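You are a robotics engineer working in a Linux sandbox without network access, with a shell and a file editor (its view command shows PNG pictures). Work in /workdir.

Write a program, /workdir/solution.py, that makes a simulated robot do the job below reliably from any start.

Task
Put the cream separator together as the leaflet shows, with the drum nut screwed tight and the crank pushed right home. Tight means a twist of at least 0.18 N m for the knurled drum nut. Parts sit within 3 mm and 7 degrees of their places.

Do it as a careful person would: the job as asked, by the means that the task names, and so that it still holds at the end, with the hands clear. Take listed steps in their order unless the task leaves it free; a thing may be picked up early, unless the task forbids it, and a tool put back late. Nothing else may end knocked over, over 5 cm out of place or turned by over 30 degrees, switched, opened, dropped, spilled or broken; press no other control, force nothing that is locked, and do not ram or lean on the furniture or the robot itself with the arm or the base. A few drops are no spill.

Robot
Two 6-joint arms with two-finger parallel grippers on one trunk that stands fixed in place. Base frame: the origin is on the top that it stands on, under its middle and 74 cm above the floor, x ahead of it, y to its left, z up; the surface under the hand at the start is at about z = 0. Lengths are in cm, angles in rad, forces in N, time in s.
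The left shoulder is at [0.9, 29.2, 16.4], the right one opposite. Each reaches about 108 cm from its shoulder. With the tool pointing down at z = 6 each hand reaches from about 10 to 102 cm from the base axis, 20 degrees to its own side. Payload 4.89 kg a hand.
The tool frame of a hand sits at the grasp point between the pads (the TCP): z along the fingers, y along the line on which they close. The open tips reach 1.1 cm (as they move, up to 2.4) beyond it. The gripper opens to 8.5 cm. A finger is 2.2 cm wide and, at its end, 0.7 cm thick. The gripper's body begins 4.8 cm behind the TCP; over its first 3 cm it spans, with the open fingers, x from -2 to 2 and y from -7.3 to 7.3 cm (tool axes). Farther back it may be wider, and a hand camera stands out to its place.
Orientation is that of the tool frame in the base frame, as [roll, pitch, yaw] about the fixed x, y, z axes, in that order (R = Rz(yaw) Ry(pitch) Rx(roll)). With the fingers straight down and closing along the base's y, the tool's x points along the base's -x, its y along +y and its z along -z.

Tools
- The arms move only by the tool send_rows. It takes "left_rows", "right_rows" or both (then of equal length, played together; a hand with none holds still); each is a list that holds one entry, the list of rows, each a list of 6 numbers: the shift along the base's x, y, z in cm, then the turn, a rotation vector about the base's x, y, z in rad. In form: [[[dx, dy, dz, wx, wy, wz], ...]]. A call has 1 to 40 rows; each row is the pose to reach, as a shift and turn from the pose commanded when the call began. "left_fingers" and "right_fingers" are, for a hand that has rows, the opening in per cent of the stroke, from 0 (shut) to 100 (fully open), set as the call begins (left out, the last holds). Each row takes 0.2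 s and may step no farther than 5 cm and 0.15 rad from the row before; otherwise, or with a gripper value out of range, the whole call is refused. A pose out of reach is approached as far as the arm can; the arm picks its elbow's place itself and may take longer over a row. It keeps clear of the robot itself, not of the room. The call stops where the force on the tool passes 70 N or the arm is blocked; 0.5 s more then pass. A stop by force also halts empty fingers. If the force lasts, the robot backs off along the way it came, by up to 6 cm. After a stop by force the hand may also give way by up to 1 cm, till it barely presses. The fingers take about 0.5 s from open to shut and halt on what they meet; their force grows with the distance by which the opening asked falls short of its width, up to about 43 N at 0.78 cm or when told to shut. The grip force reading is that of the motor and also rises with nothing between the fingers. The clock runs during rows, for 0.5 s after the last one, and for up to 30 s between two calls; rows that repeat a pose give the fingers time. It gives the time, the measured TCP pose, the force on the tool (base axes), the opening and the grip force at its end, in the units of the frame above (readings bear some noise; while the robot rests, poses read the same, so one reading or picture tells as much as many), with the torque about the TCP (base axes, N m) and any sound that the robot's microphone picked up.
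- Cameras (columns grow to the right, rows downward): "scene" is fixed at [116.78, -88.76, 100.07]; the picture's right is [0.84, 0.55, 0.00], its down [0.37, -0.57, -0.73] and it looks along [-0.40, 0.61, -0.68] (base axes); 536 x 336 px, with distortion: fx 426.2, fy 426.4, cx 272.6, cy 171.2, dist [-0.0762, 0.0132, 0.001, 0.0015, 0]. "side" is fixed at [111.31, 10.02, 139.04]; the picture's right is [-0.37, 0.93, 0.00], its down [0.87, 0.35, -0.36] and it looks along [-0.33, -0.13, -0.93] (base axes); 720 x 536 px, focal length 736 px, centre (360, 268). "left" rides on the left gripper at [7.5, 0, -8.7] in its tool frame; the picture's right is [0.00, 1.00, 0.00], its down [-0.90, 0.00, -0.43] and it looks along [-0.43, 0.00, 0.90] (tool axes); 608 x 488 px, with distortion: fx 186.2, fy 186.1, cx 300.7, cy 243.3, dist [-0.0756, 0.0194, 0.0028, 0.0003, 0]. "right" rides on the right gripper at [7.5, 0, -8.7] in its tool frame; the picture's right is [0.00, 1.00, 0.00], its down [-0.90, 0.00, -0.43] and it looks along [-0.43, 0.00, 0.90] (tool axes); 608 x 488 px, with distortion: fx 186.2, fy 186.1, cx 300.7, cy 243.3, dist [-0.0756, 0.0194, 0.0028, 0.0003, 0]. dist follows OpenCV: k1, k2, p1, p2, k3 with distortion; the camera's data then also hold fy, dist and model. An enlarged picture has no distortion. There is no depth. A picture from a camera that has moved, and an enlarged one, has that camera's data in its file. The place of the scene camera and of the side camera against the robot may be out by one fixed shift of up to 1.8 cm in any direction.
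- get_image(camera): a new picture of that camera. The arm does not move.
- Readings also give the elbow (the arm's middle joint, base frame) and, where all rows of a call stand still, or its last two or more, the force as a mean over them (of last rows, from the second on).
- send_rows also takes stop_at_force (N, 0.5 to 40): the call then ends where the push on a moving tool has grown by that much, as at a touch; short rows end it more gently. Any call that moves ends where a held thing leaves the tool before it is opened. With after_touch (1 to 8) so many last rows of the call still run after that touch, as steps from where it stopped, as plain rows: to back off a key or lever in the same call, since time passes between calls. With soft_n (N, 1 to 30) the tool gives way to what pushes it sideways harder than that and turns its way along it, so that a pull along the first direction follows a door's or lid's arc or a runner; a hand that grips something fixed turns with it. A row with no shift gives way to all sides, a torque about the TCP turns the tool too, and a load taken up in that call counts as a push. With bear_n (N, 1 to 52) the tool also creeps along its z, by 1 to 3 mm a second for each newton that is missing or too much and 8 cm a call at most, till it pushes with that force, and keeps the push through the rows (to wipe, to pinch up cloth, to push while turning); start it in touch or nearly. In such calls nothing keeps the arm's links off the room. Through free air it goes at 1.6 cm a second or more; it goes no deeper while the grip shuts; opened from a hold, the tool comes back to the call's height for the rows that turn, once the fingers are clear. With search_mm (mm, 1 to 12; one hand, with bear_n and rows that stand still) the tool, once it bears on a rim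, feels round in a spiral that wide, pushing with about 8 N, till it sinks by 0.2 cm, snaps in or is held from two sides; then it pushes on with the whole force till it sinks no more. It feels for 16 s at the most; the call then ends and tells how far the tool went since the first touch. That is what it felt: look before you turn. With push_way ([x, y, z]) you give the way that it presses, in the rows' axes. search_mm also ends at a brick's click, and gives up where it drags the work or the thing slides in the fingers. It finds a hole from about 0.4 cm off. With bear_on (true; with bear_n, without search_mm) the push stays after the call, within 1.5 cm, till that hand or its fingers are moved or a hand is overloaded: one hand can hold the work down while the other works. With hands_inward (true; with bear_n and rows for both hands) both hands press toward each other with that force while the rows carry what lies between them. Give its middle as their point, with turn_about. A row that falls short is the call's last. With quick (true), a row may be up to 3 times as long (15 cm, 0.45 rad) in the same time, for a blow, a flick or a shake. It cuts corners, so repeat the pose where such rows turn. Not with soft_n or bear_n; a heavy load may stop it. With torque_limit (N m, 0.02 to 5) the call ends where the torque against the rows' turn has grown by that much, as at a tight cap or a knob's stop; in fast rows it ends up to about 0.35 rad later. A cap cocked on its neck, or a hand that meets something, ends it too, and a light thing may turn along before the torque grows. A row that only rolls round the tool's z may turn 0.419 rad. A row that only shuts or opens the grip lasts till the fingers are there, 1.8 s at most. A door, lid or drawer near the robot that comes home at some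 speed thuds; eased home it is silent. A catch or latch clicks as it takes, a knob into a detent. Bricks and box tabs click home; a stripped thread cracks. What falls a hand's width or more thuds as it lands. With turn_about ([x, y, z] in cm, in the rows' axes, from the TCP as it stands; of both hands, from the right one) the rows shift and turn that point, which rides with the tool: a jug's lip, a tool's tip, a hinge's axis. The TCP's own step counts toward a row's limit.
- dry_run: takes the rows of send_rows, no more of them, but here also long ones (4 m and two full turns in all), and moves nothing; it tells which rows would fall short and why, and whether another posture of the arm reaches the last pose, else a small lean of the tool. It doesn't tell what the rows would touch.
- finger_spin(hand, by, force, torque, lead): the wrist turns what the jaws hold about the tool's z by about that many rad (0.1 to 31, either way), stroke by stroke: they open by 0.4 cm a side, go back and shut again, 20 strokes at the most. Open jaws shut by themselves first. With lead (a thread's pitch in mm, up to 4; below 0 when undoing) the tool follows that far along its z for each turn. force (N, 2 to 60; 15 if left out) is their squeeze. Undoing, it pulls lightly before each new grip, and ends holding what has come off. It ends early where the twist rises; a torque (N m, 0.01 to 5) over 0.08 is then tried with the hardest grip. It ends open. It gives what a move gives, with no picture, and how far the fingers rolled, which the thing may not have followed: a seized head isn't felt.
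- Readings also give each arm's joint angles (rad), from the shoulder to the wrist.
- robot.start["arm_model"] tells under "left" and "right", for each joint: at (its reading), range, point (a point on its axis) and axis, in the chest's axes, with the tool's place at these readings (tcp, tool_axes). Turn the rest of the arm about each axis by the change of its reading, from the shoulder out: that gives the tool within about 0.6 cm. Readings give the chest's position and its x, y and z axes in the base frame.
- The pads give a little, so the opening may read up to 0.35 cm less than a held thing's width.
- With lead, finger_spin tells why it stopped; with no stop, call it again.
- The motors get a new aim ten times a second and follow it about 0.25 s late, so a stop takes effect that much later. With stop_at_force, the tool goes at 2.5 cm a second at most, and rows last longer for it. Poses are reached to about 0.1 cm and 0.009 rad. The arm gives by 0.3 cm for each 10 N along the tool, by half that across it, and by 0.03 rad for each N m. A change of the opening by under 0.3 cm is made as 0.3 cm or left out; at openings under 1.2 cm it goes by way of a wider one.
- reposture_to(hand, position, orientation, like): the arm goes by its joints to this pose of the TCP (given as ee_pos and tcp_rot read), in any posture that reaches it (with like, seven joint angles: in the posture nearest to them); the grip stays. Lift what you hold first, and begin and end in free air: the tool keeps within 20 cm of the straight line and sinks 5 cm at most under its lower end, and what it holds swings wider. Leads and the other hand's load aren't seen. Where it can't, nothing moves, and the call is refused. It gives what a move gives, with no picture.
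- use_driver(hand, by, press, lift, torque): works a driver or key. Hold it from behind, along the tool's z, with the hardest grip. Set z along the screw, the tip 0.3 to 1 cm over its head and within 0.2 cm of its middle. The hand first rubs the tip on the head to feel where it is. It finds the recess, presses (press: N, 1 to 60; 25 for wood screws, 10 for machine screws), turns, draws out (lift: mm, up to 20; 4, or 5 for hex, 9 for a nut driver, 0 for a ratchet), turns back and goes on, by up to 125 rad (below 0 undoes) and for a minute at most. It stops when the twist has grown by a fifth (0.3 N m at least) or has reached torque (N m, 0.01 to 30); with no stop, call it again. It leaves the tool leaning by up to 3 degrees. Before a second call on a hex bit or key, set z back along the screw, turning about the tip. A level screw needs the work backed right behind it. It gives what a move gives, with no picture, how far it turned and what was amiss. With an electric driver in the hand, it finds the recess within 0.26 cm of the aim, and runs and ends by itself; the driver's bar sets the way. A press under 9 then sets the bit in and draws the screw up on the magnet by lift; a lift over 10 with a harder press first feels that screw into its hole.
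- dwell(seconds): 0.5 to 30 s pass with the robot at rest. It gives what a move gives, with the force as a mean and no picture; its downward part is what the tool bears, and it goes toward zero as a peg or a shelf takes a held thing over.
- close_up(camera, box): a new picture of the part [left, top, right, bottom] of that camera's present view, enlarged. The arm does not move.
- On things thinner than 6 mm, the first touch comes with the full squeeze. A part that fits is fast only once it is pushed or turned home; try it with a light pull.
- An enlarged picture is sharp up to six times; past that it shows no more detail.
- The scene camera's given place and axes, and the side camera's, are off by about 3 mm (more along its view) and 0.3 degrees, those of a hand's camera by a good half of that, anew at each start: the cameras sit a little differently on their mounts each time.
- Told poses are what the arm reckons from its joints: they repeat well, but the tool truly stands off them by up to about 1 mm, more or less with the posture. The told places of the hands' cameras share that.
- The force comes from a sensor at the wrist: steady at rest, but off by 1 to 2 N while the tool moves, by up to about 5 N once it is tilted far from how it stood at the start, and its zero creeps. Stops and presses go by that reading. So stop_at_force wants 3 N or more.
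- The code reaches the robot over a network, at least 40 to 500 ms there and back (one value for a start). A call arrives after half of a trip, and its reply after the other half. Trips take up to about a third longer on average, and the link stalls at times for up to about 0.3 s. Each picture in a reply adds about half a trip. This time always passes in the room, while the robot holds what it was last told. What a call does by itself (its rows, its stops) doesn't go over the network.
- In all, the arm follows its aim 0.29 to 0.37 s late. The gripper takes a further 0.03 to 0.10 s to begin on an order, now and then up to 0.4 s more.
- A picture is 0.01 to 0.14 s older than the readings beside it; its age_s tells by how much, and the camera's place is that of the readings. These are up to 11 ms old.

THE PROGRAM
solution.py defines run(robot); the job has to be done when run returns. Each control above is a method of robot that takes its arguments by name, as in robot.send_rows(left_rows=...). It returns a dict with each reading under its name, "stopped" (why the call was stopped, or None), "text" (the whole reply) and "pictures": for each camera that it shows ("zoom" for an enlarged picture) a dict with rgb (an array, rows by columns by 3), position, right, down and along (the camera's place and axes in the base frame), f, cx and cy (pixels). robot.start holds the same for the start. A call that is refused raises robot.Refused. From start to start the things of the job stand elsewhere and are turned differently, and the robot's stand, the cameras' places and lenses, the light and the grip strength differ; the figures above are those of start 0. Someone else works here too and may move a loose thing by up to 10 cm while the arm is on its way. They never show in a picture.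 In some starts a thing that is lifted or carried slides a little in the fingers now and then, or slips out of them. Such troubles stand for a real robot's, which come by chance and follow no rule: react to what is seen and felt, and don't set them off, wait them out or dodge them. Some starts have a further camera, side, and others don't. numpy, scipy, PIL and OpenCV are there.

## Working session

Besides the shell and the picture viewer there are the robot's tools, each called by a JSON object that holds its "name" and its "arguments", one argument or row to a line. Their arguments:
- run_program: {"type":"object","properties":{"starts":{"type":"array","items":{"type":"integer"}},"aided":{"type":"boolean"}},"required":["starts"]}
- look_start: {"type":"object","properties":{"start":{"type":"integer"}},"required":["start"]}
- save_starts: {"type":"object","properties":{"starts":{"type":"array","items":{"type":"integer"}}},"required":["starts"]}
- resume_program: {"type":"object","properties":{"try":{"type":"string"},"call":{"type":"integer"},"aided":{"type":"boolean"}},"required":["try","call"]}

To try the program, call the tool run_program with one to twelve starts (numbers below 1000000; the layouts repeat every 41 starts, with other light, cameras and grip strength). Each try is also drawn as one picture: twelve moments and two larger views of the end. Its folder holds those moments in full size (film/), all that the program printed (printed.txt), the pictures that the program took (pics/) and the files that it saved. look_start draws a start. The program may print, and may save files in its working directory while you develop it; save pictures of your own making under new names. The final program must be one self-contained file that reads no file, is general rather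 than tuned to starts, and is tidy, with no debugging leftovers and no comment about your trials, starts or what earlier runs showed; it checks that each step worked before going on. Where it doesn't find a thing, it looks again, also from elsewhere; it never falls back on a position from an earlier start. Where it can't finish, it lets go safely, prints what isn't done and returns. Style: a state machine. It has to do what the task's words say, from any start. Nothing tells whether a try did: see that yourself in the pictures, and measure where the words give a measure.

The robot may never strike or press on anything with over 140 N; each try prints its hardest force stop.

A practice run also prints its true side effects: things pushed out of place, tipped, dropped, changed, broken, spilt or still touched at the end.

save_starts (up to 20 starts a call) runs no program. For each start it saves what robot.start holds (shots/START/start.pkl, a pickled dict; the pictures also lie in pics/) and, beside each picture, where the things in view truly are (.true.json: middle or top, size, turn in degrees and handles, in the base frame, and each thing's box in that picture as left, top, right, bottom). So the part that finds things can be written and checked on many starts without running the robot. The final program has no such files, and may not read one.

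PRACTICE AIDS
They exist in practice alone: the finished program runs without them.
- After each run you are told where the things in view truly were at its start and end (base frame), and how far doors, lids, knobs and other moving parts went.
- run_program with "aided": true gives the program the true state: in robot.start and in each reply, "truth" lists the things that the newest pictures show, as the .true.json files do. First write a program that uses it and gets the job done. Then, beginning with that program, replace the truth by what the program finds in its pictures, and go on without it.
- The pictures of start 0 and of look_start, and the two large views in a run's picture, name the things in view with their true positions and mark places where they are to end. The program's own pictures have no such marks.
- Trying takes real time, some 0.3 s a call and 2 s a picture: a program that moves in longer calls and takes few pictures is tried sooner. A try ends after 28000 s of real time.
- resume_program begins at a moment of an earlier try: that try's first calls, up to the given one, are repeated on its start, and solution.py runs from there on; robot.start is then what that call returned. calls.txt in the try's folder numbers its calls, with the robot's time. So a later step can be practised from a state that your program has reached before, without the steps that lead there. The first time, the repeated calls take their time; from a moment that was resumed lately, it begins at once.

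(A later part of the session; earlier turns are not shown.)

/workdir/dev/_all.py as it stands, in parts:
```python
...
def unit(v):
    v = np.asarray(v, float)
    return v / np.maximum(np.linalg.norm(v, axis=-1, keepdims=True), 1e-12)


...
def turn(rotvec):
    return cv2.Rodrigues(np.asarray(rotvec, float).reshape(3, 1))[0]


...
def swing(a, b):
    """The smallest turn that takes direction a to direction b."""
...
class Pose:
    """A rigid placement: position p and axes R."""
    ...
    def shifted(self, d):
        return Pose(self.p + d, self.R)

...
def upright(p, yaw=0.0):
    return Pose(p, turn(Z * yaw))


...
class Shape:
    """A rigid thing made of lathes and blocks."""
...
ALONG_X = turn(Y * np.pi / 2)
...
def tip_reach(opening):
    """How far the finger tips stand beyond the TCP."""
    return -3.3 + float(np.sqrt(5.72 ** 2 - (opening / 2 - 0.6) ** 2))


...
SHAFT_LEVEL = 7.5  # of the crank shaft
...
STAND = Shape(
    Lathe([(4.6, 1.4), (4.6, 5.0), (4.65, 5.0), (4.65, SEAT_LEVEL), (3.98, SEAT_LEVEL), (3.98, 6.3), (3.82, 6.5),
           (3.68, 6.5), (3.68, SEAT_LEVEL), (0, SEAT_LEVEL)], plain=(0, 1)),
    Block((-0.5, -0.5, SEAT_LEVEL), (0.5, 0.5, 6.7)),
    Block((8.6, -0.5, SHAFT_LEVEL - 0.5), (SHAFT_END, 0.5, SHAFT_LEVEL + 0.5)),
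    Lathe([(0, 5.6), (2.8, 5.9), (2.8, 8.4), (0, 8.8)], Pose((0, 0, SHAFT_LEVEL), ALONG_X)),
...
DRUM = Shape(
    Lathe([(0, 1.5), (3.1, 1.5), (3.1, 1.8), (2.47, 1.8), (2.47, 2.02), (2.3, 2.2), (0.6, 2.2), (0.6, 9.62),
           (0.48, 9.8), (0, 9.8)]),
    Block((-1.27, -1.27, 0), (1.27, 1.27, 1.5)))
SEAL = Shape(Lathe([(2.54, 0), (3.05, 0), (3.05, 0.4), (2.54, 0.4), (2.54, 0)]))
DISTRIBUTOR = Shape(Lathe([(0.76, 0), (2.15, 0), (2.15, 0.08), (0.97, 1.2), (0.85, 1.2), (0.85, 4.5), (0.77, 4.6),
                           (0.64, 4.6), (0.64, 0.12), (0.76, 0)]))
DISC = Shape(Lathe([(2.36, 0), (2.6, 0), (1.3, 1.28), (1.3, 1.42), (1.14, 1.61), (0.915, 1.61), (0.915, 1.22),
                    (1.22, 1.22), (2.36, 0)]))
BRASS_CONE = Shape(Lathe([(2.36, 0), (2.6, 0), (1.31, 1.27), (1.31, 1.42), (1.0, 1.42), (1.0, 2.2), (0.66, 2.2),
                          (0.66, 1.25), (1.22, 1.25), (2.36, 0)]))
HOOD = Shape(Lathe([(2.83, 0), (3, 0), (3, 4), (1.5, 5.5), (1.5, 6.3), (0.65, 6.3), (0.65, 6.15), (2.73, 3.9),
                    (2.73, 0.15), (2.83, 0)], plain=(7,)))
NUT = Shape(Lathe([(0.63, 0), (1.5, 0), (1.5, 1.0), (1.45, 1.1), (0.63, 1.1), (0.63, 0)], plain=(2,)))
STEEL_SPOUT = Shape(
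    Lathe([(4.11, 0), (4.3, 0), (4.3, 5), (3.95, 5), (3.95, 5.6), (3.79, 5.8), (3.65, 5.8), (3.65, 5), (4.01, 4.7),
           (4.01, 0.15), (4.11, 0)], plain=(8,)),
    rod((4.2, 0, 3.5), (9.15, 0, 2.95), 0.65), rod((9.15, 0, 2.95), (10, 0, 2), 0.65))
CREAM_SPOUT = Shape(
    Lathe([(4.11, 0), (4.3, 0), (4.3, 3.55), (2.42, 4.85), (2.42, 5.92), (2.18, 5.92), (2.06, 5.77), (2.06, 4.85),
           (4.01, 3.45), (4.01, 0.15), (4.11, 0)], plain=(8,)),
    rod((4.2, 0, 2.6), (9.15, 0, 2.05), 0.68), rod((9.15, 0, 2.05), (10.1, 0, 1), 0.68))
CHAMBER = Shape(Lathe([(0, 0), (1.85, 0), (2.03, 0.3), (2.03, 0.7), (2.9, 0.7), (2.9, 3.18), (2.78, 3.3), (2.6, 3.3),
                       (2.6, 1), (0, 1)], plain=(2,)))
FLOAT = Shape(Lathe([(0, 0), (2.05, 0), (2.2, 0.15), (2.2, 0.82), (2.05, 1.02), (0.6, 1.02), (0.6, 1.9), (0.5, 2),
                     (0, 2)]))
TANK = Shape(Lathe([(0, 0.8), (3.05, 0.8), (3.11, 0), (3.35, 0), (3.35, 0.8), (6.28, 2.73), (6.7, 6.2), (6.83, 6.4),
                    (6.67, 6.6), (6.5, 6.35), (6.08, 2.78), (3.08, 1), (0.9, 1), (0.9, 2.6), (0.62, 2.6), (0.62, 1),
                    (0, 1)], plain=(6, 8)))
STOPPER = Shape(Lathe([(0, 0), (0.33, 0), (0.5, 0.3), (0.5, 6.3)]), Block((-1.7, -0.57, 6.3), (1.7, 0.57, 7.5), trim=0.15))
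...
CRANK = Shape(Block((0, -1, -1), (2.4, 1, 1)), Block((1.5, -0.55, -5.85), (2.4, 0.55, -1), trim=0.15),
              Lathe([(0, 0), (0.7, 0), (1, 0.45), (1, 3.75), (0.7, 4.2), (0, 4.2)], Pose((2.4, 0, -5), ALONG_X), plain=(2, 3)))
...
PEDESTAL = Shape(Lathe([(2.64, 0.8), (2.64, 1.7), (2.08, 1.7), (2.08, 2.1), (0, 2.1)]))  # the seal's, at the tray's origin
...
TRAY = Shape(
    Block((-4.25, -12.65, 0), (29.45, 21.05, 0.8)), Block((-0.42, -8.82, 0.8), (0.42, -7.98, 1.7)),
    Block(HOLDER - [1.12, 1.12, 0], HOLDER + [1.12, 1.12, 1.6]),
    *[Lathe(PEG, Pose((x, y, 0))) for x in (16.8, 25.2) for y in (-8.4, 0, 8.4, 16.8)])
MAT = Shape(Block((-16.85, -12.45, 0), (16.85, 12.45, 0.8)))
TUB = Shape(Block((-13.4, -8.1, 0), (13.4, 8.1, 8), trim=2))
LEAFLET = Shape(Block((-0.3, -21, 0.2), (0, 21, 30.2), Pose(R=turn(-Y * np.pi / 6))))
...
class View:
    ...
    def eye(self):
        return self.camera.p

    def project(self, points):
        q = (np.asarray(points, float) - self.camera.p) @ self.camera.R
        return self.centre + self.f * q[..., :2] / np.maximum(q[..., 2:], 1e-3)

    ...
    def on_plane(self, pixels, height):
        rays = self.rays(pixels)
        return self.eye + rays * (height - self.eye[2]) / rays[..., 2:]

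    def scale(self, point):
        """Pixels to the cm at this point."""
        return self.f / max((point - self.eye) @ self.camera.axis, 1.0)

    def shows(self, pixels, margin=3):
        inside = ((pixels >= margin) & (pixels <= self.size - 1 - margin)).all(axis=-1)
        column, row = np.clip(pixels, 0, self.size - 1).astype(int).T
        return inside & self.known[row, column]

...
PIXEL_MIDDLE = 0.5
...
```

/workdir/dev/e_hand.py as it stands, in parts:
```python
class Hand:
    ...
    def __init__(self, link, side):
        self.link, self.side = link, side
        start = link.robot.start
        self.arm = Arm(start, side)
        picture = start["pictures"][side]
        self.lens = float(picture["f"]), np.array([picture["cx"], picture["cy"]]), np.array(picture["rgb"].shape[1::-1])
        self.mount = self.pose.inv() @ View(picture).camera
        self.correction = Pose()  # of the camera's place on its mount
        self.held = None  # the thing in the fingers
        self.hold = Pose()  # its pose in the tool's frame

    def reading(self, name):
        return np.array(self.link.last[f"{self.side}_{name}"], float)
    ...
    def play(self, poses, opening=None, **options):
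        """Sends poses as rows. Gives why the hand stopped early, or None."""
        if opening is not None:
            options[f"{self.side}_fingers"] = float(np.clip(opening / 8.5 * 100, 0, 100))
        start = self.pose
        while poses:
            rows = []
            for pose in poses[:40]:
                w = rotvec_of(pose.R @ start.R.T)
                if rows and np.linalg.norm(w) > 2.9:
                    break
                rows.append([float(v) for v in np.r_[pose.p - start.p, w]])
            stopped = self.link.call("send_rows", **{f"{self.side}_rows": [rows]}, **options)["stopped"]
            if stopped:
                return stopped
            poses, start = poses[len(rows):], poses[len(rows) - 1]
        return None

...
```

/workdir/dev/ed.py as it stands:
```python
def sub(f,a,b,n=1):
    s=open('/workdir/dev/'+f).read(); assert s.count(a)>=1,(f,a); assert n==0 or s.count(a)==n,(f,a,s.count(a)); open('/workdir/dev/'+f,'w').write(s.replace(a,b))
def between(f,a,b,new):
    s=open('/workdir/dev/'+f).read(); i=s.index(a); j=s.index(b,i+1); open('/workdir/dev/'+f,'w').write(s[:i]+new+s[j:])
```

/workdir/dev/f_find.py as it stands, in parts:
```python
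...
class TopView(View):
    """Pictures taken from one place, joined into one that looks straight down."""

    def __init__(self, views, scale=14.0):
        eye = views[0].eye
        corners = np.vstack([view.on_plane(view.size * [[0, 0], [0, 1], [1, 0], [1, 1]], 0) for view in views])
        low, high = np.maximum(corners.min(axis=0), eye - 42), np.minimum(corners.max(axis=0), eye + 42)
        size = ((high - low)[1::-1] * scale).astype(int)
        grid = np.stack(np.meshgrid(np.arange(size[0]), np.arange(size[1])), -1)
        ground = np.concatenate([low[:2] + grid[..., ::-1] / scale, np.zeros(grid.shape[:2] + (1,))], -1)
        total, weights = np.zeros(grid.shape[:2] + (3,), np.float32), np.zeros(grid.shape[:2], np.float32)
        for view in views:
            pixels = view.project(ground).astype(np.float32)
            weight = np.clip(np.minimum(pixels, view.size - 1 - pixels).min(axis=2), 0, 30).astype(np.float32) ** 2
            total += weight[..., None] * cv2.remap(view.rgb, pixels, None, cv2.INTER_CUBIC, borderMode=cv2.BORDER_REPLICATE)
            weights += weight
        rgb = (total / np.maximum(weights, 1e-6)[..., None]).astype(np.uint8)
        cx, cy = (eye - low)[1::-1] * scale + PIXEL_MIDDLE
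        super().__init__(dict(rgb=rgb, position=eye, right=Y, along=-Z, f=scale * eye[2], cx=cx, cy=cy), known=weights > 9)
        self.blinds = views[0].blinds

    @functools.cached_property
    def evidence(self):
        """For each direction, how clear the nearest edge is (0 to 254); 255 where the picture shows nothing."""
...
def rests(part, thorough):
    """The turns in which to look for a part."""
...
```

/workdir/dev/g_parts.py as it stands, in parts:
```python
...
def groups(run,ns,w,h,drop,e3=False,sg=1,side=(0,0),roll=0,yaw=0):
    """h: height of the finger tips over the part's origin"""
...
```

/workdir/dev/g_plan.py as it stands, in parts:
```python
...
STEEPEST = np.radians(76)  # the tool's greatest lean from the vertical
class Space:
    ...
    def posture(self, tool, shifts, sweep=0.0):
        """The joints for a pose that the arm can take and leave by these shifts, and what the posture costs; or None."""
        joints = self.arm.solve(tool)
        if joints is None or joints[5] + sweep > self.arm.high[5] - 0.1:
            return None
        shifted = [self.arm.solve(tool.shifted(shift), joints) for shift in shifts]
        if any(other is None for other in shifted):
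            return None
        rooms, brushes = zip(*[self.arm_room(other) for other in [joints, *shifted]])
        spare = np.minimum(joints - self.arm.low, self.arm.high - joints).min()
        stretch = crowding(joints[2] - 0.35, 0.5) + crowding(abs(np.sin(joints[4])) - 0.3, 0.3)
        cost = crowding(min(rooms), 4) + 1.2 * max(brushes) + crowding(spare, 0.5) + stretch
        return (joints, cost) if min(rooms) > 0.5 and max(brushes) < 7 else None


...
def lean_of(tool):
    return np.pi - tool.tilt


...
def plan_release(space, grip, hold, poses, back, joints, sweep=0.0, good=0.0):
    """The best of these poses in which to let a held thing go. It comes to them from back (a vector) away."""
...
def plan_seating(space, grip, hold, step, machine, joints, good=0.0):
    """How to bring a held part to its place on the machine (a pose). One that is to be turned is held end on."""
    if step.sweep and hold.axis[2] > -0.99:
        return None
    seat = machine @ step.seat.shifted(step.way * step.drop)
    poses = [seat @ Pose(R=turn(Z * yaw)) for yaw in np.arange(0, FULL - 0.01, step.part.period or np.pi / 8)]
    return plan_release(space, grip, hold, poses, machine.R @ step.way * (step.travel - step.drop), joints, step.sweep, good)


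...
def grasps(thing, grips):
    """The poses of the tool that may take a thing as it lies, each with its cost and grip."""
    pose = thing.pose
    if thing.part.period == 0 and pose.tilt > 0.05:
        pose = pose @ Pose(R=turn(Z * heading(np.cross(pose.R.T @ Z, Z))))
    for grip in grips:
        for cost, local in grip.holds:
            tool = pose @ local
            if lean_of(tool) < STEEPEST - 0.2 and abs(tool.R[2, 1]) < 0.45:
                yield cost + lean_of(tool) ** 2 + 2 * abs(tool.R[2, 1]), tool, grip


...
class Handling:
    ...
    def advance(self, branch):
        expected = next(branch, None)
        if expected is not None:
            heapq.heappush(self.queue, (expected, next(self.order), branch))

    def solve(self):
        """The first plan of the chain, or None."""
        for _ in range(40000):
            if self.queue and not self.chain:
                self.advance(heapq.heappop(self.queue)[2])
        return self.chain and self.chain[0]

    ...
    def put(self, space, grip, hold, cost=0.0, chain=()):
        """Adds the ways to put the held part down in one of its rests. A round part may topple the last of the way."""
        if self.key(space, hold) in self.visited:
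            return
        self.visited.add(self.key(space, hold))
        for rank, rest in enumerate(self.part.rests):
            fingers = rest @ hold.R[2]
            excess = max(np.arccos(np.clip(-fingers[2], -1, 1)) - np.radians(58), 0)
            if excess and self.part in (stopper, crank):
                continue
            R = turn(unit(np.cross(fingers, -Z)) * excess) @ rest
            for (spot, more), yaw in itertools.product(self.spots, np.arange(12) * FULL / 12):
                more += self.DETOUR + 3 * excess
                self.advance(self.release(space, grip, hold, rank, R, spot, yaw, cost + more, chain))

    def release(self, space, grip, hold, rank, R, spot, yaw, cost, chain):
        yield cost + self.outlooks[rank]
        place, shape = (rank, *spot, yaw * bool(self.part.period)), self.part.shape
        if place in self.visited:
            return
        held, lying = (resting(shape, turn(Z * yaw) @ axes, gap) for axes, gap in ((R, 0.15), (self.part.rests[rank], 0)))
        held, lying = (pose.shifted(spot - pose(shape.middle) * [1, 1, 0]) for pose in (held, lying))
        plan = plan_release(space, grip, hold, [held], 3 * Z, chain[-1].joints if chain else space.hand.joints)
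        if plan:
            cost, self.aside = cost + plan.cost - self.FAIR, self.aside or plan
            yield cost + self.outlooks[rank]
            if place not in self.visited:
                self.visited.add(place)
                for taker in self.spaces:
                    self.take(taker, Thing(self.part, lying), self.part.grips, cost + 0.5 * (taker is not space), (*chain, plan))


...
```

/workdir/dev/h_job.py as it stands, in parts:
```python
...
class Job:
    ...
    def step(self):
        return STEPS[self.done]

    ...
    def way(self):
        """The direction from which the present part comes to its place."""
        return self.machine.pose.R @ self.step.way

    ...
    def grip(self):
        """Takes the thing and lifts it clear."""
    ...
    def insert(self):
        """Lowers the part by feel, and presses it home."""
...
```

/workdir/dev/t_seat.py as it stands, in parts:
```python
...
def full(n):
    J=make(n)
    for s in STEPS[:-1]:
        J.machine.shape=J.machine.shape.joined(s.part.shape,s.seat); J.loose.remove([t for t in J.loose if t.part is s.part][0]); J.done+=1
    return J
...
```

```bash
cd /workdir; cat > dev/t_s2.py <<'EOF'
import re,sys,glob,numpy as np
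for f in sorted(glob.glob('/workdir/runs/035*/log.txt')):
    out=[]; prev=None; n=0
    for l in open(f):
        m=re.match(r'ST (\w+) (\w+) (.*?) ?w (\S+) \(\[(.*)\], (\d+)\)',l)
        if not m: continue
        name,tag,stop,w,d,t=m.groups(); d=np.array(eval(d)); t=int(t)
        if tag=='grip': n+=1
        if tag in('lift','out','back') and prev is not None:
            if np.abs(d-prev[0]).max()>0.15 or abs(t-prev[1])>2 or stop!='None': out.append('#%d %s %s %s d%s t%d->%d w%s'%(n,name,tag,stop[:25].replace('None',''),np.round(d-prev[0],1).tolist(),prev[1],t,w))
        prev=(d,t)
    print(f.split('/')[3],n,'grips:','; '.join(out).replace(', ',','))
EOF
python3 dev/t_s2.py
```

```text
035_start0 14 grips: #4 utor out  d[0.0,-0.0,-2.2] t0->1 w1.68; #6 utor out  d[0.0,0.0,-0.2] t0->0 w1.71; #7 hood lift  d[0.0,0.2,0.0] t0->0 w5.95; #9 hood back stopped in row 14 (right  d[0.0,0.0,-4.0] t1->0 w3.36
035_start1 14 grips: #3 hood lift  d[0.0,0.1,-1.8] t0->0 w6.02; #6 utor back  d[0.0,-0.0,-0.3] t0->0 w1.73; #7 hood out  d[-0.0,0.0,0.2] t0->0 w6.02; #9 hood back  d[-0.1,0.0,-0.5] t0->0 w5.95
035_start2 14 grips: #1 hood lift  d[0.0,0.0,-0.7] t0->0 w5.96
035_start28 7 grips: 
035_start4 14 grips: #1 hood out stopped in row 7 (right h d[-0.4,0.6,-13.9] t1->0 w0.0; #1 hood back  d[0.0,0.0,8.6] t0->0 w0.0; #6 utor lift  d[0.0,0.0,-2.5] t0->0 w0.0; #6 utor out  d[-12.1,-5.1,-11.5] t0->0 w0.0; #6 utor back  d[12.2,5.2,11.0] t0->0 w0.0
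035_start5 14 grips: #1 hood out stopped in row 8 (right h d[-1.3,0.4,-13.8] t0->0 w0.0; #1 hood back stopped in row 8 (right h d[0.5,0.3,8.7] t0->0 w0.6; #6 utor out  d[0.1,-0.0,-0.2] t0->0 w1.71; #8 utor out stopped in row 10 (right  d[-3.9,-1.7,-14.0] t0->0 w0.0; #8 utor back  d[4.6,1.8,11.1] t0->0 w0.0; #9 hood out  d[-0.0,0.0,-0.2] t1->1 w5.97; #10 utor lift  d[0.1,-0.1,-2.8] t0->0 w0.0; #10 utor out stopped in row 3 (right h d[0.0,0.0,-4.0] t0->0 w0.0; #10 utor back  d[0.0,0.0,3.8] t0->0 w0.0; #13 hood lift  d[0.0,0.0,-1.9] t0->0 w5.97; #13 hood out stopped in row 8 (right h d[-1.9,0.2,-12.2] t0->0 w0.0; #13 hood back  d[1.1,0.4,8.8] t0->0 w0.0
035_start6 14 grips: #7 hood lift  d[0.0,0.0,-2.6] t0->0 w0.0; #7 hood out  d[-12.1,-4.9,-11.4] t0->0 w0.0; #7 hood back  d[12.2,4.8,11.0] t0->0 w0.0; #9 hood out stopped in row 6 (right h d[0.3,-0.3,-12.9] t0->0 w0.0; #9 hood back stopped in row 9 (right h d[-0.1,0.0,7.6] t0->0 w0.0; #10 utor back  d[-0.0,0.0,-0.3] t1->0 w1.73
035_start8 14 grips: #7 hood out  d[-0.0,0.1,-0.4] t0->0 w5.95; #11 hood back  d[0.1,0.1,-0.7] t0->1 w5.95
```

```bash
cd /workdir
rm -rf dev_bak2; cp -r dev dev_bak2; cat dev/ed.py; cat dev/t_plan.py; ls surveys | head -3; ls shots | head -3
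```

```text
def sub(f,a,b,n=1):
    s=open('/workdir/dev/'+f).read(); assert s.count(a)>=1,(f,a); assert n==0 or s.count(a)==n,(f,a,s.count(a)); open('/workdir/dev/'+f,'w').write(s.replace(a,b))
def between(f,a,b,new):
    s=open('/workdir/dev/'+f).read(); i=s.index(a); j=s.index(b,i+1); open('/workdir/dev/'+f,'w').write(s[:i]+new+s[j:])
# offline planning test on surveyed layouts
import os; os.environ['OMP_NUM_THREADS']='1'; os.environ['OPENBLAS_NUM_THREADS']='1'
import sys; sys.path.insert(0,'/workdir/dev')
from ut import *
globals().update(G:=lib('a_geom.py','b_parts.py','b_table.py','c_vis.py','f_find.py','d_arm.py','e_hand.py','g_plan.py','h_job.py'))
import pickle,time
from multiprocessing import Pool
class Fake:
    class Refused(Exception): pass
    def __init__(s,n): s.start=pickle.load(open(f'/workdir/shots/{n%41}/start.pkl','rb'))
def put(h,P,j=None):
    j=h.arm.solve(P,j); L=h.link.last=dict(h.link.last)
    L[h.side+'_ee_pos']=P.p; L[h.side+'_tcp_rot']=Rotation.from_matrix(P.R).as_euler('xyz'); L[h.side+'_joint angles']=np.insert(j,2,0)
def make(n,f=None):
    J=Job(Fake(n)); PB={p.name:p for p in PARTS+FIXTURES+[stand]}
    th=[Thing(PB[nm],Pose(p,R),s) for nm,p,R,s in pickle.load(open(f or f'/workdir/surveys/{n}_found.pkl','rb'))]
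    J.fixtures=[t for t in th if t.part in FIXTURES]; J.machine=[t for t in th if t.part is stand][0]; J.loose=[t for t in th if t.part in PARTS]
    for t in J.fixtures+[J.machine]: t.pose.p[2]=0
    if not f: J.fixtures+=[Thing(pedestal,t.pose) for t in J.fixtures if t.part is tray]
    J.bench=np.vstack([t.pose(t.shape.hull)[:,:2] for t in th if t.part in (tray,mat,stand)])
    for h in J.hands: put(h,J.parking(h))
    if not f:
        P={t.part:t for t in J.fixtures}; P[mat].pose.p[0]=P[tray].pose.p[0]+12.5; J.fixtures.append(Thing(tub,P[mat].pose.shifted([-24,23,0])))
        if n in (7,13): P[leaflet].pose.p[1]={7:6.9,13:8.4}[n]
    sp=J.space()
    for t in J.loose:
        lv=min((0,.8,1.7),key=lambda z:abs(z-t.pose.p[2]))
        if t.pose.tilt<.07: t.pose=Pose([*t.pose.p[:2],lv],swing(t.pose.axis,Z)@t.pose.R)
        else: t.pose=t.pose.shifted(-Z*sp.headroom(t.points))
    def travel(goal,opening=None,joints=None):
        legs=plan_route(J.space(),goal,opening or 0.,joints)
        if legs is None: J.log.append('NOROUTE'); 
        put(J.hand,goal,joints); return True
    J.travel=travel; J.log=[]
    return J
def job(n):
    J=make(n); out=[]; T0=time.time()
    for s in STEPS[:int(os.environ.get('K',0))]:
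        J.machine.shape=J.machine.shape.joined(s.part.shape,s.seat); J.loose.remove([t for t in J.loose if t.part is s.part][0]); J.done+=1
    while J.done<len(STEPS):
        t0=time.time(); J.log=[]; st=J.choose(); name=J.step.part.name[:7]
        if st is State.APPROACH:
            h,p,t=J.hand,J.plan,J.target; J.stand_off(p,t,3.5); J.loose.remove(t)
            h.held,h.hold=t,p.hold; put(h,p.tool.shifted(Z*2.5),p.joints); h.link.last[h.side+'_gripper_width']=p.grip.width
            st=J.carry(); q=J.plan
            s='%s:%s%.1f/%.0f'%(name,h.side[0],p.cost,np.degrees(lean_of(p.tool)))+('>%.0f'%np.degrees(lean_of(q.tool)) if st is State.AIM else '>DOWN')
            if st is State.SET_DOWN:
                sp=J.space(); t.pose=h.load; q=J.best_set_down()
                if q:
                    J.travel(q.tool.shifted(Z*2),joints=q.joints); t.pose=q.tool@h.hold; s+='%.0f/t%.0f@%d,%d'%(np.degrees(lean_of(q.tool)),np.degrees(t.pose.tilt),*t.middle[:2])
                    if t.part.period==0: t.pose=Pose([*t.pose.p[:2],J.space().floor(t.pose.p[None])[0]],swing(t.pose.axis,Z)@t.pose.R)
                    else: t.pose=t.pose.shifted(-Z*.15)
                    J.loose.append(t); J.tries+=1
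                    if J.tries<4: h.held=None; out.append(s+''.join(J.log)); continue
            h.held=None
        else: s=name+':NONE'
        if time.time()-t0>3: s+='(%.0fs)'%(time.time()-t0)
        if J.log or 'NONE' in s or 'DOWN' in s or '(' in s or (name!='seal' and (p.cost>1.5 or lean_of(p.tool)>.5)) or J.tries: out.append(s+''.join(J.log))
        J.machine.shape=J.machine.shape.joined(J.step.part.shape,J.step.seat); J.done+=1; J.tries=0
    print(n,'%.0fs'%(time.time()-T0),' '.join(out),flush=True)
if __name__=='__main__':
    ns=[int(a) for a in sys.argv[1:]] or [0,3,7,12,13,20,21,25,28,31,34,38]
    Pool(2).map(job,ns,1)
0.jpg
0.pkl
0_found.pkl
0
1
10
```

```bash
cd /workdir/dev; cat > b_table.py <<'EOF'


class Grip:
    """A way to hold a part: the point between the pads, and the part's width there.

    The fingers close along the x of frame (the part's own, if left out). They and the point are turned about its z
    by one of spins, and lean about the closing line to either side by one of leans. bites tell where on the pads
    the point may lie: how far from their middle line and from their ends. gap is the room left on each side when
    they are open, ask the opening that is asked to hold the part. The hand comes and goes along its fingers, unless
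    the grip is plumb. Fingers that stand out under the part let it go short of its place, by drop.
    """

    def __init__(self, point, width, bites, leans=(0,), spins=range(0, 180, 15), gap=0.5, ask=0.0, cost=0.0,
                 frame=Pose(), plumb=False, drop=0.0):
        self.point, self.width, self.frame, self.plumb = np.array(point, float), width, frame, plumb
        self.bites = sorted({(side * aside, deep) for aside, deep in bites for side in (-1, 1)})
        self.leans, self.spins = np.radians(np.union1d(leans, np.negative(leans))), np.radians(spins)
        self.open, self.ask, self.cost, self.drop = min(width + 2 * gap, 8.5), ask, cost, drop

    def way_out(self, tool):
        return Z if self.plumb else -tool.axis

    @functools.cached_property
    def holds(self):
        """Each pose of the tool in the part's frame, with what it costs."""
        found = []
        for spin, lean, flip, (aside, deep) in itertools.product(self.spins, self.leans, (1, -1), self.bites):
            R = turn(Z * spin) @ turn(X * lean) @ np.c_[flip * Y, flip * X, -Z]
            tool = Pose(turn(Z * spin) @ self.point - R @ [aside, 0, tip_reach(self.width) - deep], R)
            found.append((self.cost + abs(lean) + 0.4 * abs(aside), self.frame @ tool))
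        return found


class Part:
    """A kind of thing: its shape and colour, how it is wont to rest, and its grips.

    tilts are its turns about its own x as it is wont to lie, rests the turns in which to put it down, best first.
    From a tilt of up to rights it falls upright by itself. period is the turn about its axis that leaves it looking
    the same (0 for a turned part). A thing with a round core is found by that core first.
    """

    def __init__(self, name, shape, colour="plain", grips=(), count=1, tilts=(0,), rests=(np.eye(3),), rights=0,
                 period=0.0, cored=False):
        self.name, self.shape, self.colour, self.grips, self.count = name, shape, colour, grips, count
        self.tilts, self.rests, self.rights, self.period = np.radians(tilts), rests, np.radians(rights), period
        self.core = Shape(shape.pieces[0]) if cored else None


FULL = 2 * np.pi
SLANTS = (15, 30, 45, 55, 65, 80, 95, 110, 125)
LYING = turn(X * np.pi / 2)
ON_SOCKET = turn(-Y * np.arctan2(4.85, 1.5))  # the crank stands on its socket's mouth and its arm's end
CORNERS = [(0, 0.8), (0.55, 0.55), (0.8, 0.3)]


def by_tube(height):
    """The grip on a spout's tube, which leaves it at this height."""
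    return Grip((0, 0, 2.9), 1.3, CORNERS[:2], (20, 35, 50, 70, 90), range(0, 180, 30), cost=3,
                frame=Pose((4.2, 0, height), swing(Z, (4.95, 0, -0.55))))


stand = Part("stand", STAND, "any", period=FULL, cored=True)
tray = Part("tray", TRAY, period=FULL)
mat = Part("mat", MAT, period=np.pi)
leaflet = Part("leaflet", LEAFLET, period=FULL)
tub = Part("tub", TUB, period=np.pi)
pedestal = Part("pedestal", PEDESTAL)
FIXTURES = [tray, mat, leaflet, tub, pedestal]

drum = Part("drum bottom", DRUM, tilts=(0, 40, 107), rights=15, grips=[
    Grip((0, 0, 8.3), 1.2, [(0, 1.5)]), Grip((0, 0, 5.5), 1.2, CORNERS[:2], SLANTS, cost=0.5)])
WALL = dict(point=(2.82, 0, 0.06), width=0.5, bites=[(1.1, 0)], leans=(45,), gap=0.4, plumb=True, drop=0.4)
seal = Part("seal", SEAL, "red", grips=[Grip(**WALL, spins=range(0, 360, 30))])
RAISED_WALL = [Grip(**WALL, spins=(0,)), Grip(**WALL, spins=(-15, 15), cost=0.5)]
ON_RIM = [Grip((3.42, 0, 0.5), 0, [(0, 0)], spins=(0,), gap=0), Grip((0, 3.82, 0.5), 0, [(0, 0)], spins=(-90,), gap=0)]
distributor = Part("distributor", DISTRIBUTOR, rights=40, grips=[
    Grip((0, 0, 3.5), 1.7, [(0, 1.2)]), Grip((0, 0, 3.0), 1.7, CORNERS, SLANTS, cost=0.5)])
BY_RIM = Grip((0, 0, 0), 5.2, CORNERS, (0, *SLANTS), cost=2, drop=0.55)
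disc = Part("cone disc", DISC, count=7, rights=70, grips=[
    Grip((0, 0, 0), 5.2, [(0, 0.78)], drop=0.55), Grip((0, 0, 1.35), 2.6, [(0, 0.4)], ask=2.2, cost=1), BY_RIM])
brass_cone = Part("brass cone", BRASS_CONE, "brass", rights=65, grips=[Grip((0, 0, 1.85), 2.0, [(0, 0.35)]), BY_RIM])
hood = Part("hood", HOOD, rights=40, grips=[
    Grip((0, 0, 3.2), 6.0, [(0, 1.0)]), Grip((0, 0, 5.9), 3.0, [(0, 0.35)], cost=1),
    Grip((0, 0, 3.0), 6.0, [(0, 0.8)], SLANTS, cost=1)])
nut = Part("drum nut", NUT, "brass", rights=55, grips=[
    Grip((0, 0, 0.6), 2.9, [(0, 0.35)]), Grip((0, 0, 0.55), 2.9, CORNERS[1:], SLANTS[:6], cost=2)])
steel_spout = Part("steel spout", STEEL_SPOUT, rights=50, period=FULL, cored=True, grips=[
    Grip((0, 0, 5.35), 7.9, [(0, 0.28)]), by_tube(3.5)])
cream_spout = Part("cream spout", CREAM_SPOUT, rights=50, period=FULL, cored=True, grips=[
    Grip((0, 0, 5.45), 4.85, [(0, 0.5)]), Grip((0, 0, 5.45), 4.85, CORNERS[2:], SLANTS[:5], cost=2), by_tube(2.6)])
chamber = Part("float chamber", CHAMBER, rights=45, grips=[Grip((0, 0, 2.2), 5.8, [(0, 0.8)], (0, *SLANTS))])
milk_float = Part("float", FLOAT, rights=70, grips=[
    Grip((0, 0, 1.55), 1.2, [(0, 0.38)], gap=0.3), Grip((0, 0, 0.5), 4.4, CORNERS, (0, *SLANTS), cost=2)])
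tank = Part("tank", TANK, rights=70, grips=[
    Grip((0, 0, 2.0), 1.8, [(0, 0.7)]), Grip((0, 0, 2.0), 1.8, CORNERS[1:2], (15, 30), cost=1),
    Grip((0, 0, 0.3), 6.7, CORNERS[2:], (110, 125), cost=2)])
stopper = Part("stopper", STOPPER, "dark", tilts=(90,), rests=[LYING], period=np.pi, grips=[
    Grip((0, 0, 6.9), 3.4, [(0, 0.45), (0.75, 0.35), (0.8, 0.25)], (0, *SLANTS[:-1]), (0,), gap=0.4),
    *[Grip((0, 0, z), 1.0, [(0, 0.35), (0.8, 0.25)], SLANTS[:-1], (0,), gap=0.4, cost=0.5) for z in (2.5, 3.5, 4.5)],
    Grip((0, 0, 6.9), 1.14, [(0, 0.5)], spins=(90,), cost=0.3)])
crank = Part("crank", CRANK, "red", tilts=(90, -90), rests=[ON_SOCKET, LYING, LYING.T], period=FULL, grips=[
    Grip((0, -1.4, 0), 2.0, [(0, 0.7)], range(10, 65, 10), (90,)),
    *[Grip((1.95, 0, z), 0.9, [(0.7, 0.4), (0.4, 0.6)], (45, 55, 65), (0,), gap=0.35, cost=1) for z in (-2.3, -2.7)],
    *[Grip((0, 0, z), 2.0, CORNERS[:2], range(30, 155, 15), (0,), frame=Pose((2.4, 0, -5), ALONG_X)) for z in (2.0, 3.0)],
    Grip((1.2, 0, 0), 2.4, CORNERS[:2], range(45, 140, 15), (0,), cost=1)])
PARTS = [drum, seal, distributor, disc, brass_cone, hood, nut, steel_spout, cream_spout, chamber, milk_float, tank,
         stopper, crank]


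class Step:
    """One step of the leaflet: where a part sits in the stand's frame, and how it gets there.

    It comes along way from a distance of travel, takes hold at a distance of mouth and is let go at a distance of
    drop. It is then pressed with press, and the wrist must be free to turn clockwise by sweep.
    """

    def __init__(self, part, place, travel, mouth, yaw=0.0, way=Z, drop=0.0, press=0.0, sweep=0.0):
        self.part, self.seat = part, upright(place, np.radians(yaw))
        self.travel, self.mouth, self.way, self.drop, self.press, self.sweep = travel, mouth, way, drop, press, sweep


SHAFT_TOP = 15.6  # of the seated drum bottom


def over_shaft(part, height, mouth=SHAFT_TOP, **how):
    return Step(part, Z * height, SHAFT_TOP + 0.7 - height, mouth - height, **how)


STEPS = [
    Step(drum, Z * 5.8, 1.8, 0.9, sweep=2.0),
    over_shaft(seal, 7.6),
    over_shaft(distributor, 8.0),
    *[over_shaft(disc, 8.1 + 0.5 * k, 11.4, drop=0.3 * (k == 0)) for k in range(disc.count)],
    over_shaft(brass_cone, 11.6, 14.35),
    over_shaft(hood, 8.0, 9.45, press=10),
    over_shaft(nut, 14.35, drop=0.9, sweep=4.0),
    Step(steel_spout, Z * 5.9, 10.5, 0.7, yaw=195, press=8),
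    Step(cream_spout, Z * 11.0, 5.4, 0.7, yaw=280, press=8),
    Step(chamber, Z * 16.1, 1.6, 0.7, press=8),
    Step(milk_float, Z * 17.1, 3.0, 2.3),
    Step(tank, Z * 18.6, 1.8, 0.8, press=8),
    Step(stopper, Z * 19.6, 2.6, 1.6, press=5),
    Step(crank, (8.8, 0, SHAFT_LEVEL), 3.0, 2.1, way=X, drop=1.2)]
EOF
grep -h -A4 -E '^INSERT (cone|brass|hood|distr)' ../runs/030_start{3,34}/printed.txt | grep -E 'INSERT|stop_at_force|search' | sed -E 's/ T\[[^]]*\]//; s/, /,/g; s/ -> \[[^]]*\]//' | cut -c1-130 | head -50
```

```text
INSERT distributor left t=237 c104
    c105  {stop_at_force: 4.0} w1.71 F[0.2,-0.2,0.3] load [50.44,8.43,8.06] y48 t0.1 
INSERT cone disc right t=272 c120
    c121  {stop_at_force: 4.0} w2.59 F[-0.2,-0.5,0.1] load [50.43,8.61,8.14] y26 t0.3 
INSERT cone disc right t=302 c135
    c136  {stop_at_force: 4.0} w2.55 F[-0.4,-0.2,0.0] load [50.41,8.58,8.65] y25 t0.3 
INSERT cone disc right t=331 c150
    c151  {stop_at_force: 4.0} w2.59 F[-0.1,0.5,0.7] load [50.41,8.64,9.12] y26 t0.4 
INSERT cone disc right t=360 c165
    c166  {stop_at_force: 4.0} w2.55 F[0.0,0.4,0.7] load [50.31,8.66,9.64] y48 t0.2 
INSERT cone disc right t=392 c180
    c181  {stop_at_force: 4.0} w2.55 F[-0.3,-0.3,0.4] load [50.41,8.67,10.11] y48 t0.4 
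INSERT cone disc right t=424 c195
    c196  {stop_at_force: 4.0} w2.55 F[0.1,0.6,0.4] load [50.43,8.59,10.65] y48 t0.4 
INSERT cone disc right t=460 c212
    c213  {stop_at_force: 4.0} w2.59 F[-0.2,0.1,0.5] load [50.45,8.68,11.14] y71 t0.1 
INSERT brass cone right t=492 c227
    c228  {stop_at_force: 4.0} w2.06 F[-0.2,-0.1,1.0] load [50.36,8.66,11.6] y25 t0.3 
INSERT hood right t=521 c242
    c243  {stop_at_force: 4.0} w2.97 F[-0.3,0.3,0.6] load [50.34,8.7,8.07] y3 t0.2 
INSERT distributor right t=501 c200
    c201  {stop_at_force: 4.0} w1.68 F[0.2,-0.4,0.4] load [56.45,11.52,7.99] y23 t0.1 
INSERT cone disc right t=530 c215
    c216  {stop_at_force: 4.0} w2.60 F[0.2,-0.7,0.9] load [56.38,11.59,8.03] y23 t0.3 
INSERT cone disc right t=560 c230
    c231  {stop_at_force: 4.0} w2.56 F[0.2,-0.3,1.0] load [56.38,11.63,8.58] y23 t0.2 
INSERT cone disc right t=589 c245
    c246  {stop_at_force: 4.0} w2.56 F[0.7,0.1,1.1] load [56.39,11.58,9.12] y23 t0.2 
INSERT cone disc right t=619 c260
    c261  {stop_at_force: 4.0} w2.60 F[0.5,0.2,0.8] load [56.37,11.61,9.61] y23 t0.4 
INSERT cone disc right t=648 c275
    c276  {stop_at_force: 4.0} w2.60 F[-0.3,-0.7,4.5] load [56.45,11.63,10.11] y22 t0.0 
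INSERT cone disc right t=679 c290
    c291  {stop_at_force: 4.0} w2.56 F[0.2,-0.7,0.8] load [56.47,11.6,10.6] y45 t0.1 
INSERT cone disc right t=714 c307
    c308  {stop_at_force: 4.0} w2.56 F[0.2,-0.8,0.7] load [56.41,11.56,11.09] y45 t0.0 
INSERT brass cone right t=744 c322
    c323  {stop_at_force: 4.0} w2.11 F[-0.1,-0.4,0.9] load [56.42,11.61,11.59] y-0 t0.4 
INSERT hood right t=772 c337
    c338  {stop_at_force: 4.0} w3.00 F[0.3,-0.2,0.9] load [56.35,11.62,8.01] y0 t0.2 
```

```bash
cd /workdir/dev; cat > /tmp/p1.py <<'EOF'
import sys; sys.path.insert(0,'/workdir/dev')
from ed import *
sub('g_plan.py','''    seat = machine @ step.seat.shifted(step.way * step.drop)
    poses = [seat @ Pose(R=turn(Z * yaw)) for yaw in np.arange(0, FULL - 0.01, step.part.period or np.pi / 8)]
    return plan_release(space, grip, hold, poses, machine.R @ step.way * (step.travel - step.drop), joints, step.sweep, good)
''','''    drop = step.drop + grip.drop
    seat = machine @ step.seat.shifted(step.way * drop)
    poses = [seat @ Pose(R=turn(Z * yaw)) for yaw in np.arange(0, FULL - 0.01, step.part.period or np.pi / 8)]
    return plan_release(space, grip, hold, poses, machine.R @ step.way * (step.travel - drop), joints, step.sweep, good)
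''')
sub('g_plan.py','if lean_of(tool) < STEEPEST - 0.2 and','if lean_of(tool) < STEEPEST - 0.08 and')
sub('g_plan.py','min(rooms) > 0.5 and','min(rooms) > 1.0 and')
between('g_plan.py','        for rank, rest in enumerate(self.part.rests):\n            fingers','    def release(self, space',
'''        for rank, rest in enumerate(self.part.rests):
            fingers = rest @ hold.R[2]
            lean = np.arccos(np.clip(-fingers[2], -1, 1))
            for topple in {max(lean - limit, 0) for limit in np.radians([58, 70]) if lean - limit <= self.part.rights}:
                R = turn(unit(np.cross(fingers, -Z)) * topple) @ rest
                for (spot, more), yaw in itertools.product(self.spots, np.arange(12) * FULL / 12):
                    more += self.DETOUR + 3 * topple + 5 * max(lean - topple - 1.02, 0)
                    self.advance(self.release(space, grip, hold, rank, R, spot, yaw, cost + more, chain))

''')
sub('g_plan.py','"""Adds the ways to put the held part down in one of its rests. A round part may topple the last of the way."""','"""Adds the ways to put the held part down in one of its rests. It may topple the last of the way."""')
sub('g_plan.py','''        for _ in range(40000):
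            if self.queue and not self.chain:
                self.advance(heapq.heappop(self.queue)[2])
''','''        for _ in range(40000):
            if self.queue and not self.chain:
                self.advance(heapq.heappop(self.queue)[2])
''')
sub('e_hand.py','''        self.hold = Pose()  # its pose in the tool's frame
''','''        self.hold = Pose()  # its pose in the tool's frame
        self.slipped = False  # whether the robot has felt it leave the fingers
''')
sub('e_hand.py','''            if stopped:
                return stopped
''','''            if stopped:
                self.slipped |= "left the tool" in stopped
                return stopped
''')

# ---- finder
sub('f_find.py','''    """Pictures taken from one place, joined into one that looks straight down."""

    def __init__(self, views, scale=14.0):
        eye = views[0].eye
        corners = np.vstack([view.on_plane(view.size * [[0, 0], [0, 1], [1, 0], [1, 1]], 0) for view in views])
        low, high = np.maximum(corners.min(axis=0), eye - 42), np.minimum(corners.max(axis=0), eye + 42)
        size = ((high - low)[1::-1] * scale).astype(int)
        grid = np.stack(np.meshgrid(np.arange(size[0]), np.arange(size[1])), -1)
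        ground = np.concatenate([low[:2] + grid[..., ::-1] / scale, np.zeros(grid.shape[:2] + (1,))], -1)
        total, weights = np.zeros(grid.shape[:2] + (3,), np.float32), np.zeros(grid.shape[:2], np.float32)
        for view in views:
            pixels = view.project(ground).astype(np.float32)
            weight = np.clip(np.minimum(pixels, view.size - 1 - pixels).min(axis=2), 0, 30).astype(np.float32) ** 2
            total += weight[..., None] * cv2.remap(view.rgb, pixels, None, cv2.INTER_CUBIC, borderMode=cv2.BORDER_REPLICATE)
''','''    """Pictures taken from one place, joined into one that looks straight down. scale holds at this height."""

    def __init__(self, views, height=0.0, area=None, scale=14.0):
        eye = views[0].eye
        if area is None:
            area = np.vstack([view.on_plane(view.size * [[0, 0], [0, 1], [1, 0], [1, 1]], height)[:, :2] for view in views])
        low, high = np.maximum(area.min(axis=0), eye[:2] - 42), np.minimum(area.max(axis=0), eye[:2] + 42)
        size = ((high - low)[::-1] * scale).astype(int)
        grid = np.stack(np.meshgrid(np.arange(size[0]), np.arange(size[1])), -1)
        ground = np.concatenate([low + grid[..., ::-1] / scale, np.full(grid.shape[:2] + (1,), height)], -1)
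        total, weights = np.zeros(grid.shape[:2] + (3,), np.float32), np.zeros(grid.shape[:2], np.float32)
        for view in views:
            pixels = view.project(ground).astype(np.float32)
            weight = np.clip(np.minimum(pixels, view.size - 1 - pixels).min(axis=2), 0, 30).astype(np.float32) ** 2
            weight *= view.shows(pixels, 0)
            smooth = cv2.GaussianBlur(view.rgb, (0, 0), max(0.35 * view.scale(ground.mean(axis=(0, 1))) / scale - 0.5, 0.01))
            total += weight[..., None] * cv2.remap(smooth, pixels, None, cv2.INTER_CUBIC, borderMode=cv2.BORDER_REPLICATE)
''')
sub('f_find.py','''        cx, cy = (eye - low)[1::-1] * scale + PIXEL_MIDDLE
        super().__init__(dict(rgb=rgb, position=eye, right=Y, along=-Z, f=scale * eye[2], cx=cx, cy=cy), known=weights > 9)
''','''        cx, cy = (eye[:2] - low)[::-1] * scale + PIXEL_MIDDLE
        super().__init__(dict(rgb=rgb, position=eye, right=Y, along=-Z, f=scale * (eye[2] - height), cx=cx, cy=cy),
                         known=weights > 9)
''')
EOF
python3 /tmp/p1.py; grep -n "def scan" -A12 f_find.py | head -30
```

```text
108:def scan(part, views, area, thorough):
109-    """The likeliest poses of a part in an area (two corners), best first."""
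110-    shape, peaks = part.core or part.shape, []
111-    xs, ys = (np.arange(low, high, CELL) for low, high in zip(*area))
112-    tiles = [(i, j) for i in np.array_split(np.arange(len(xs)), len(xs) // 90 + 1)
113-             for j in np.array_split(np.arange(len(ys)), len(ys) // 90 + 1)]
114-    levels = LEVELS[:1 if part in FIXTURES or part is stand else 3 if part in (seal, disc, brass_cone) or thorough else 2]
115-    for R in rests(part, thorough):
116-        pose, maps = resting(shape, R, np.mean(levels)), []
117-        for view in views:
118-            maps.append(np.full((len(xs), len(ys)), np.nan, np.float32))
119-            for i, j in tiles:
120-                maps[-1][np.ix_(i, j)] = view.scores(shape, pose, xs[i], ys[j])
```

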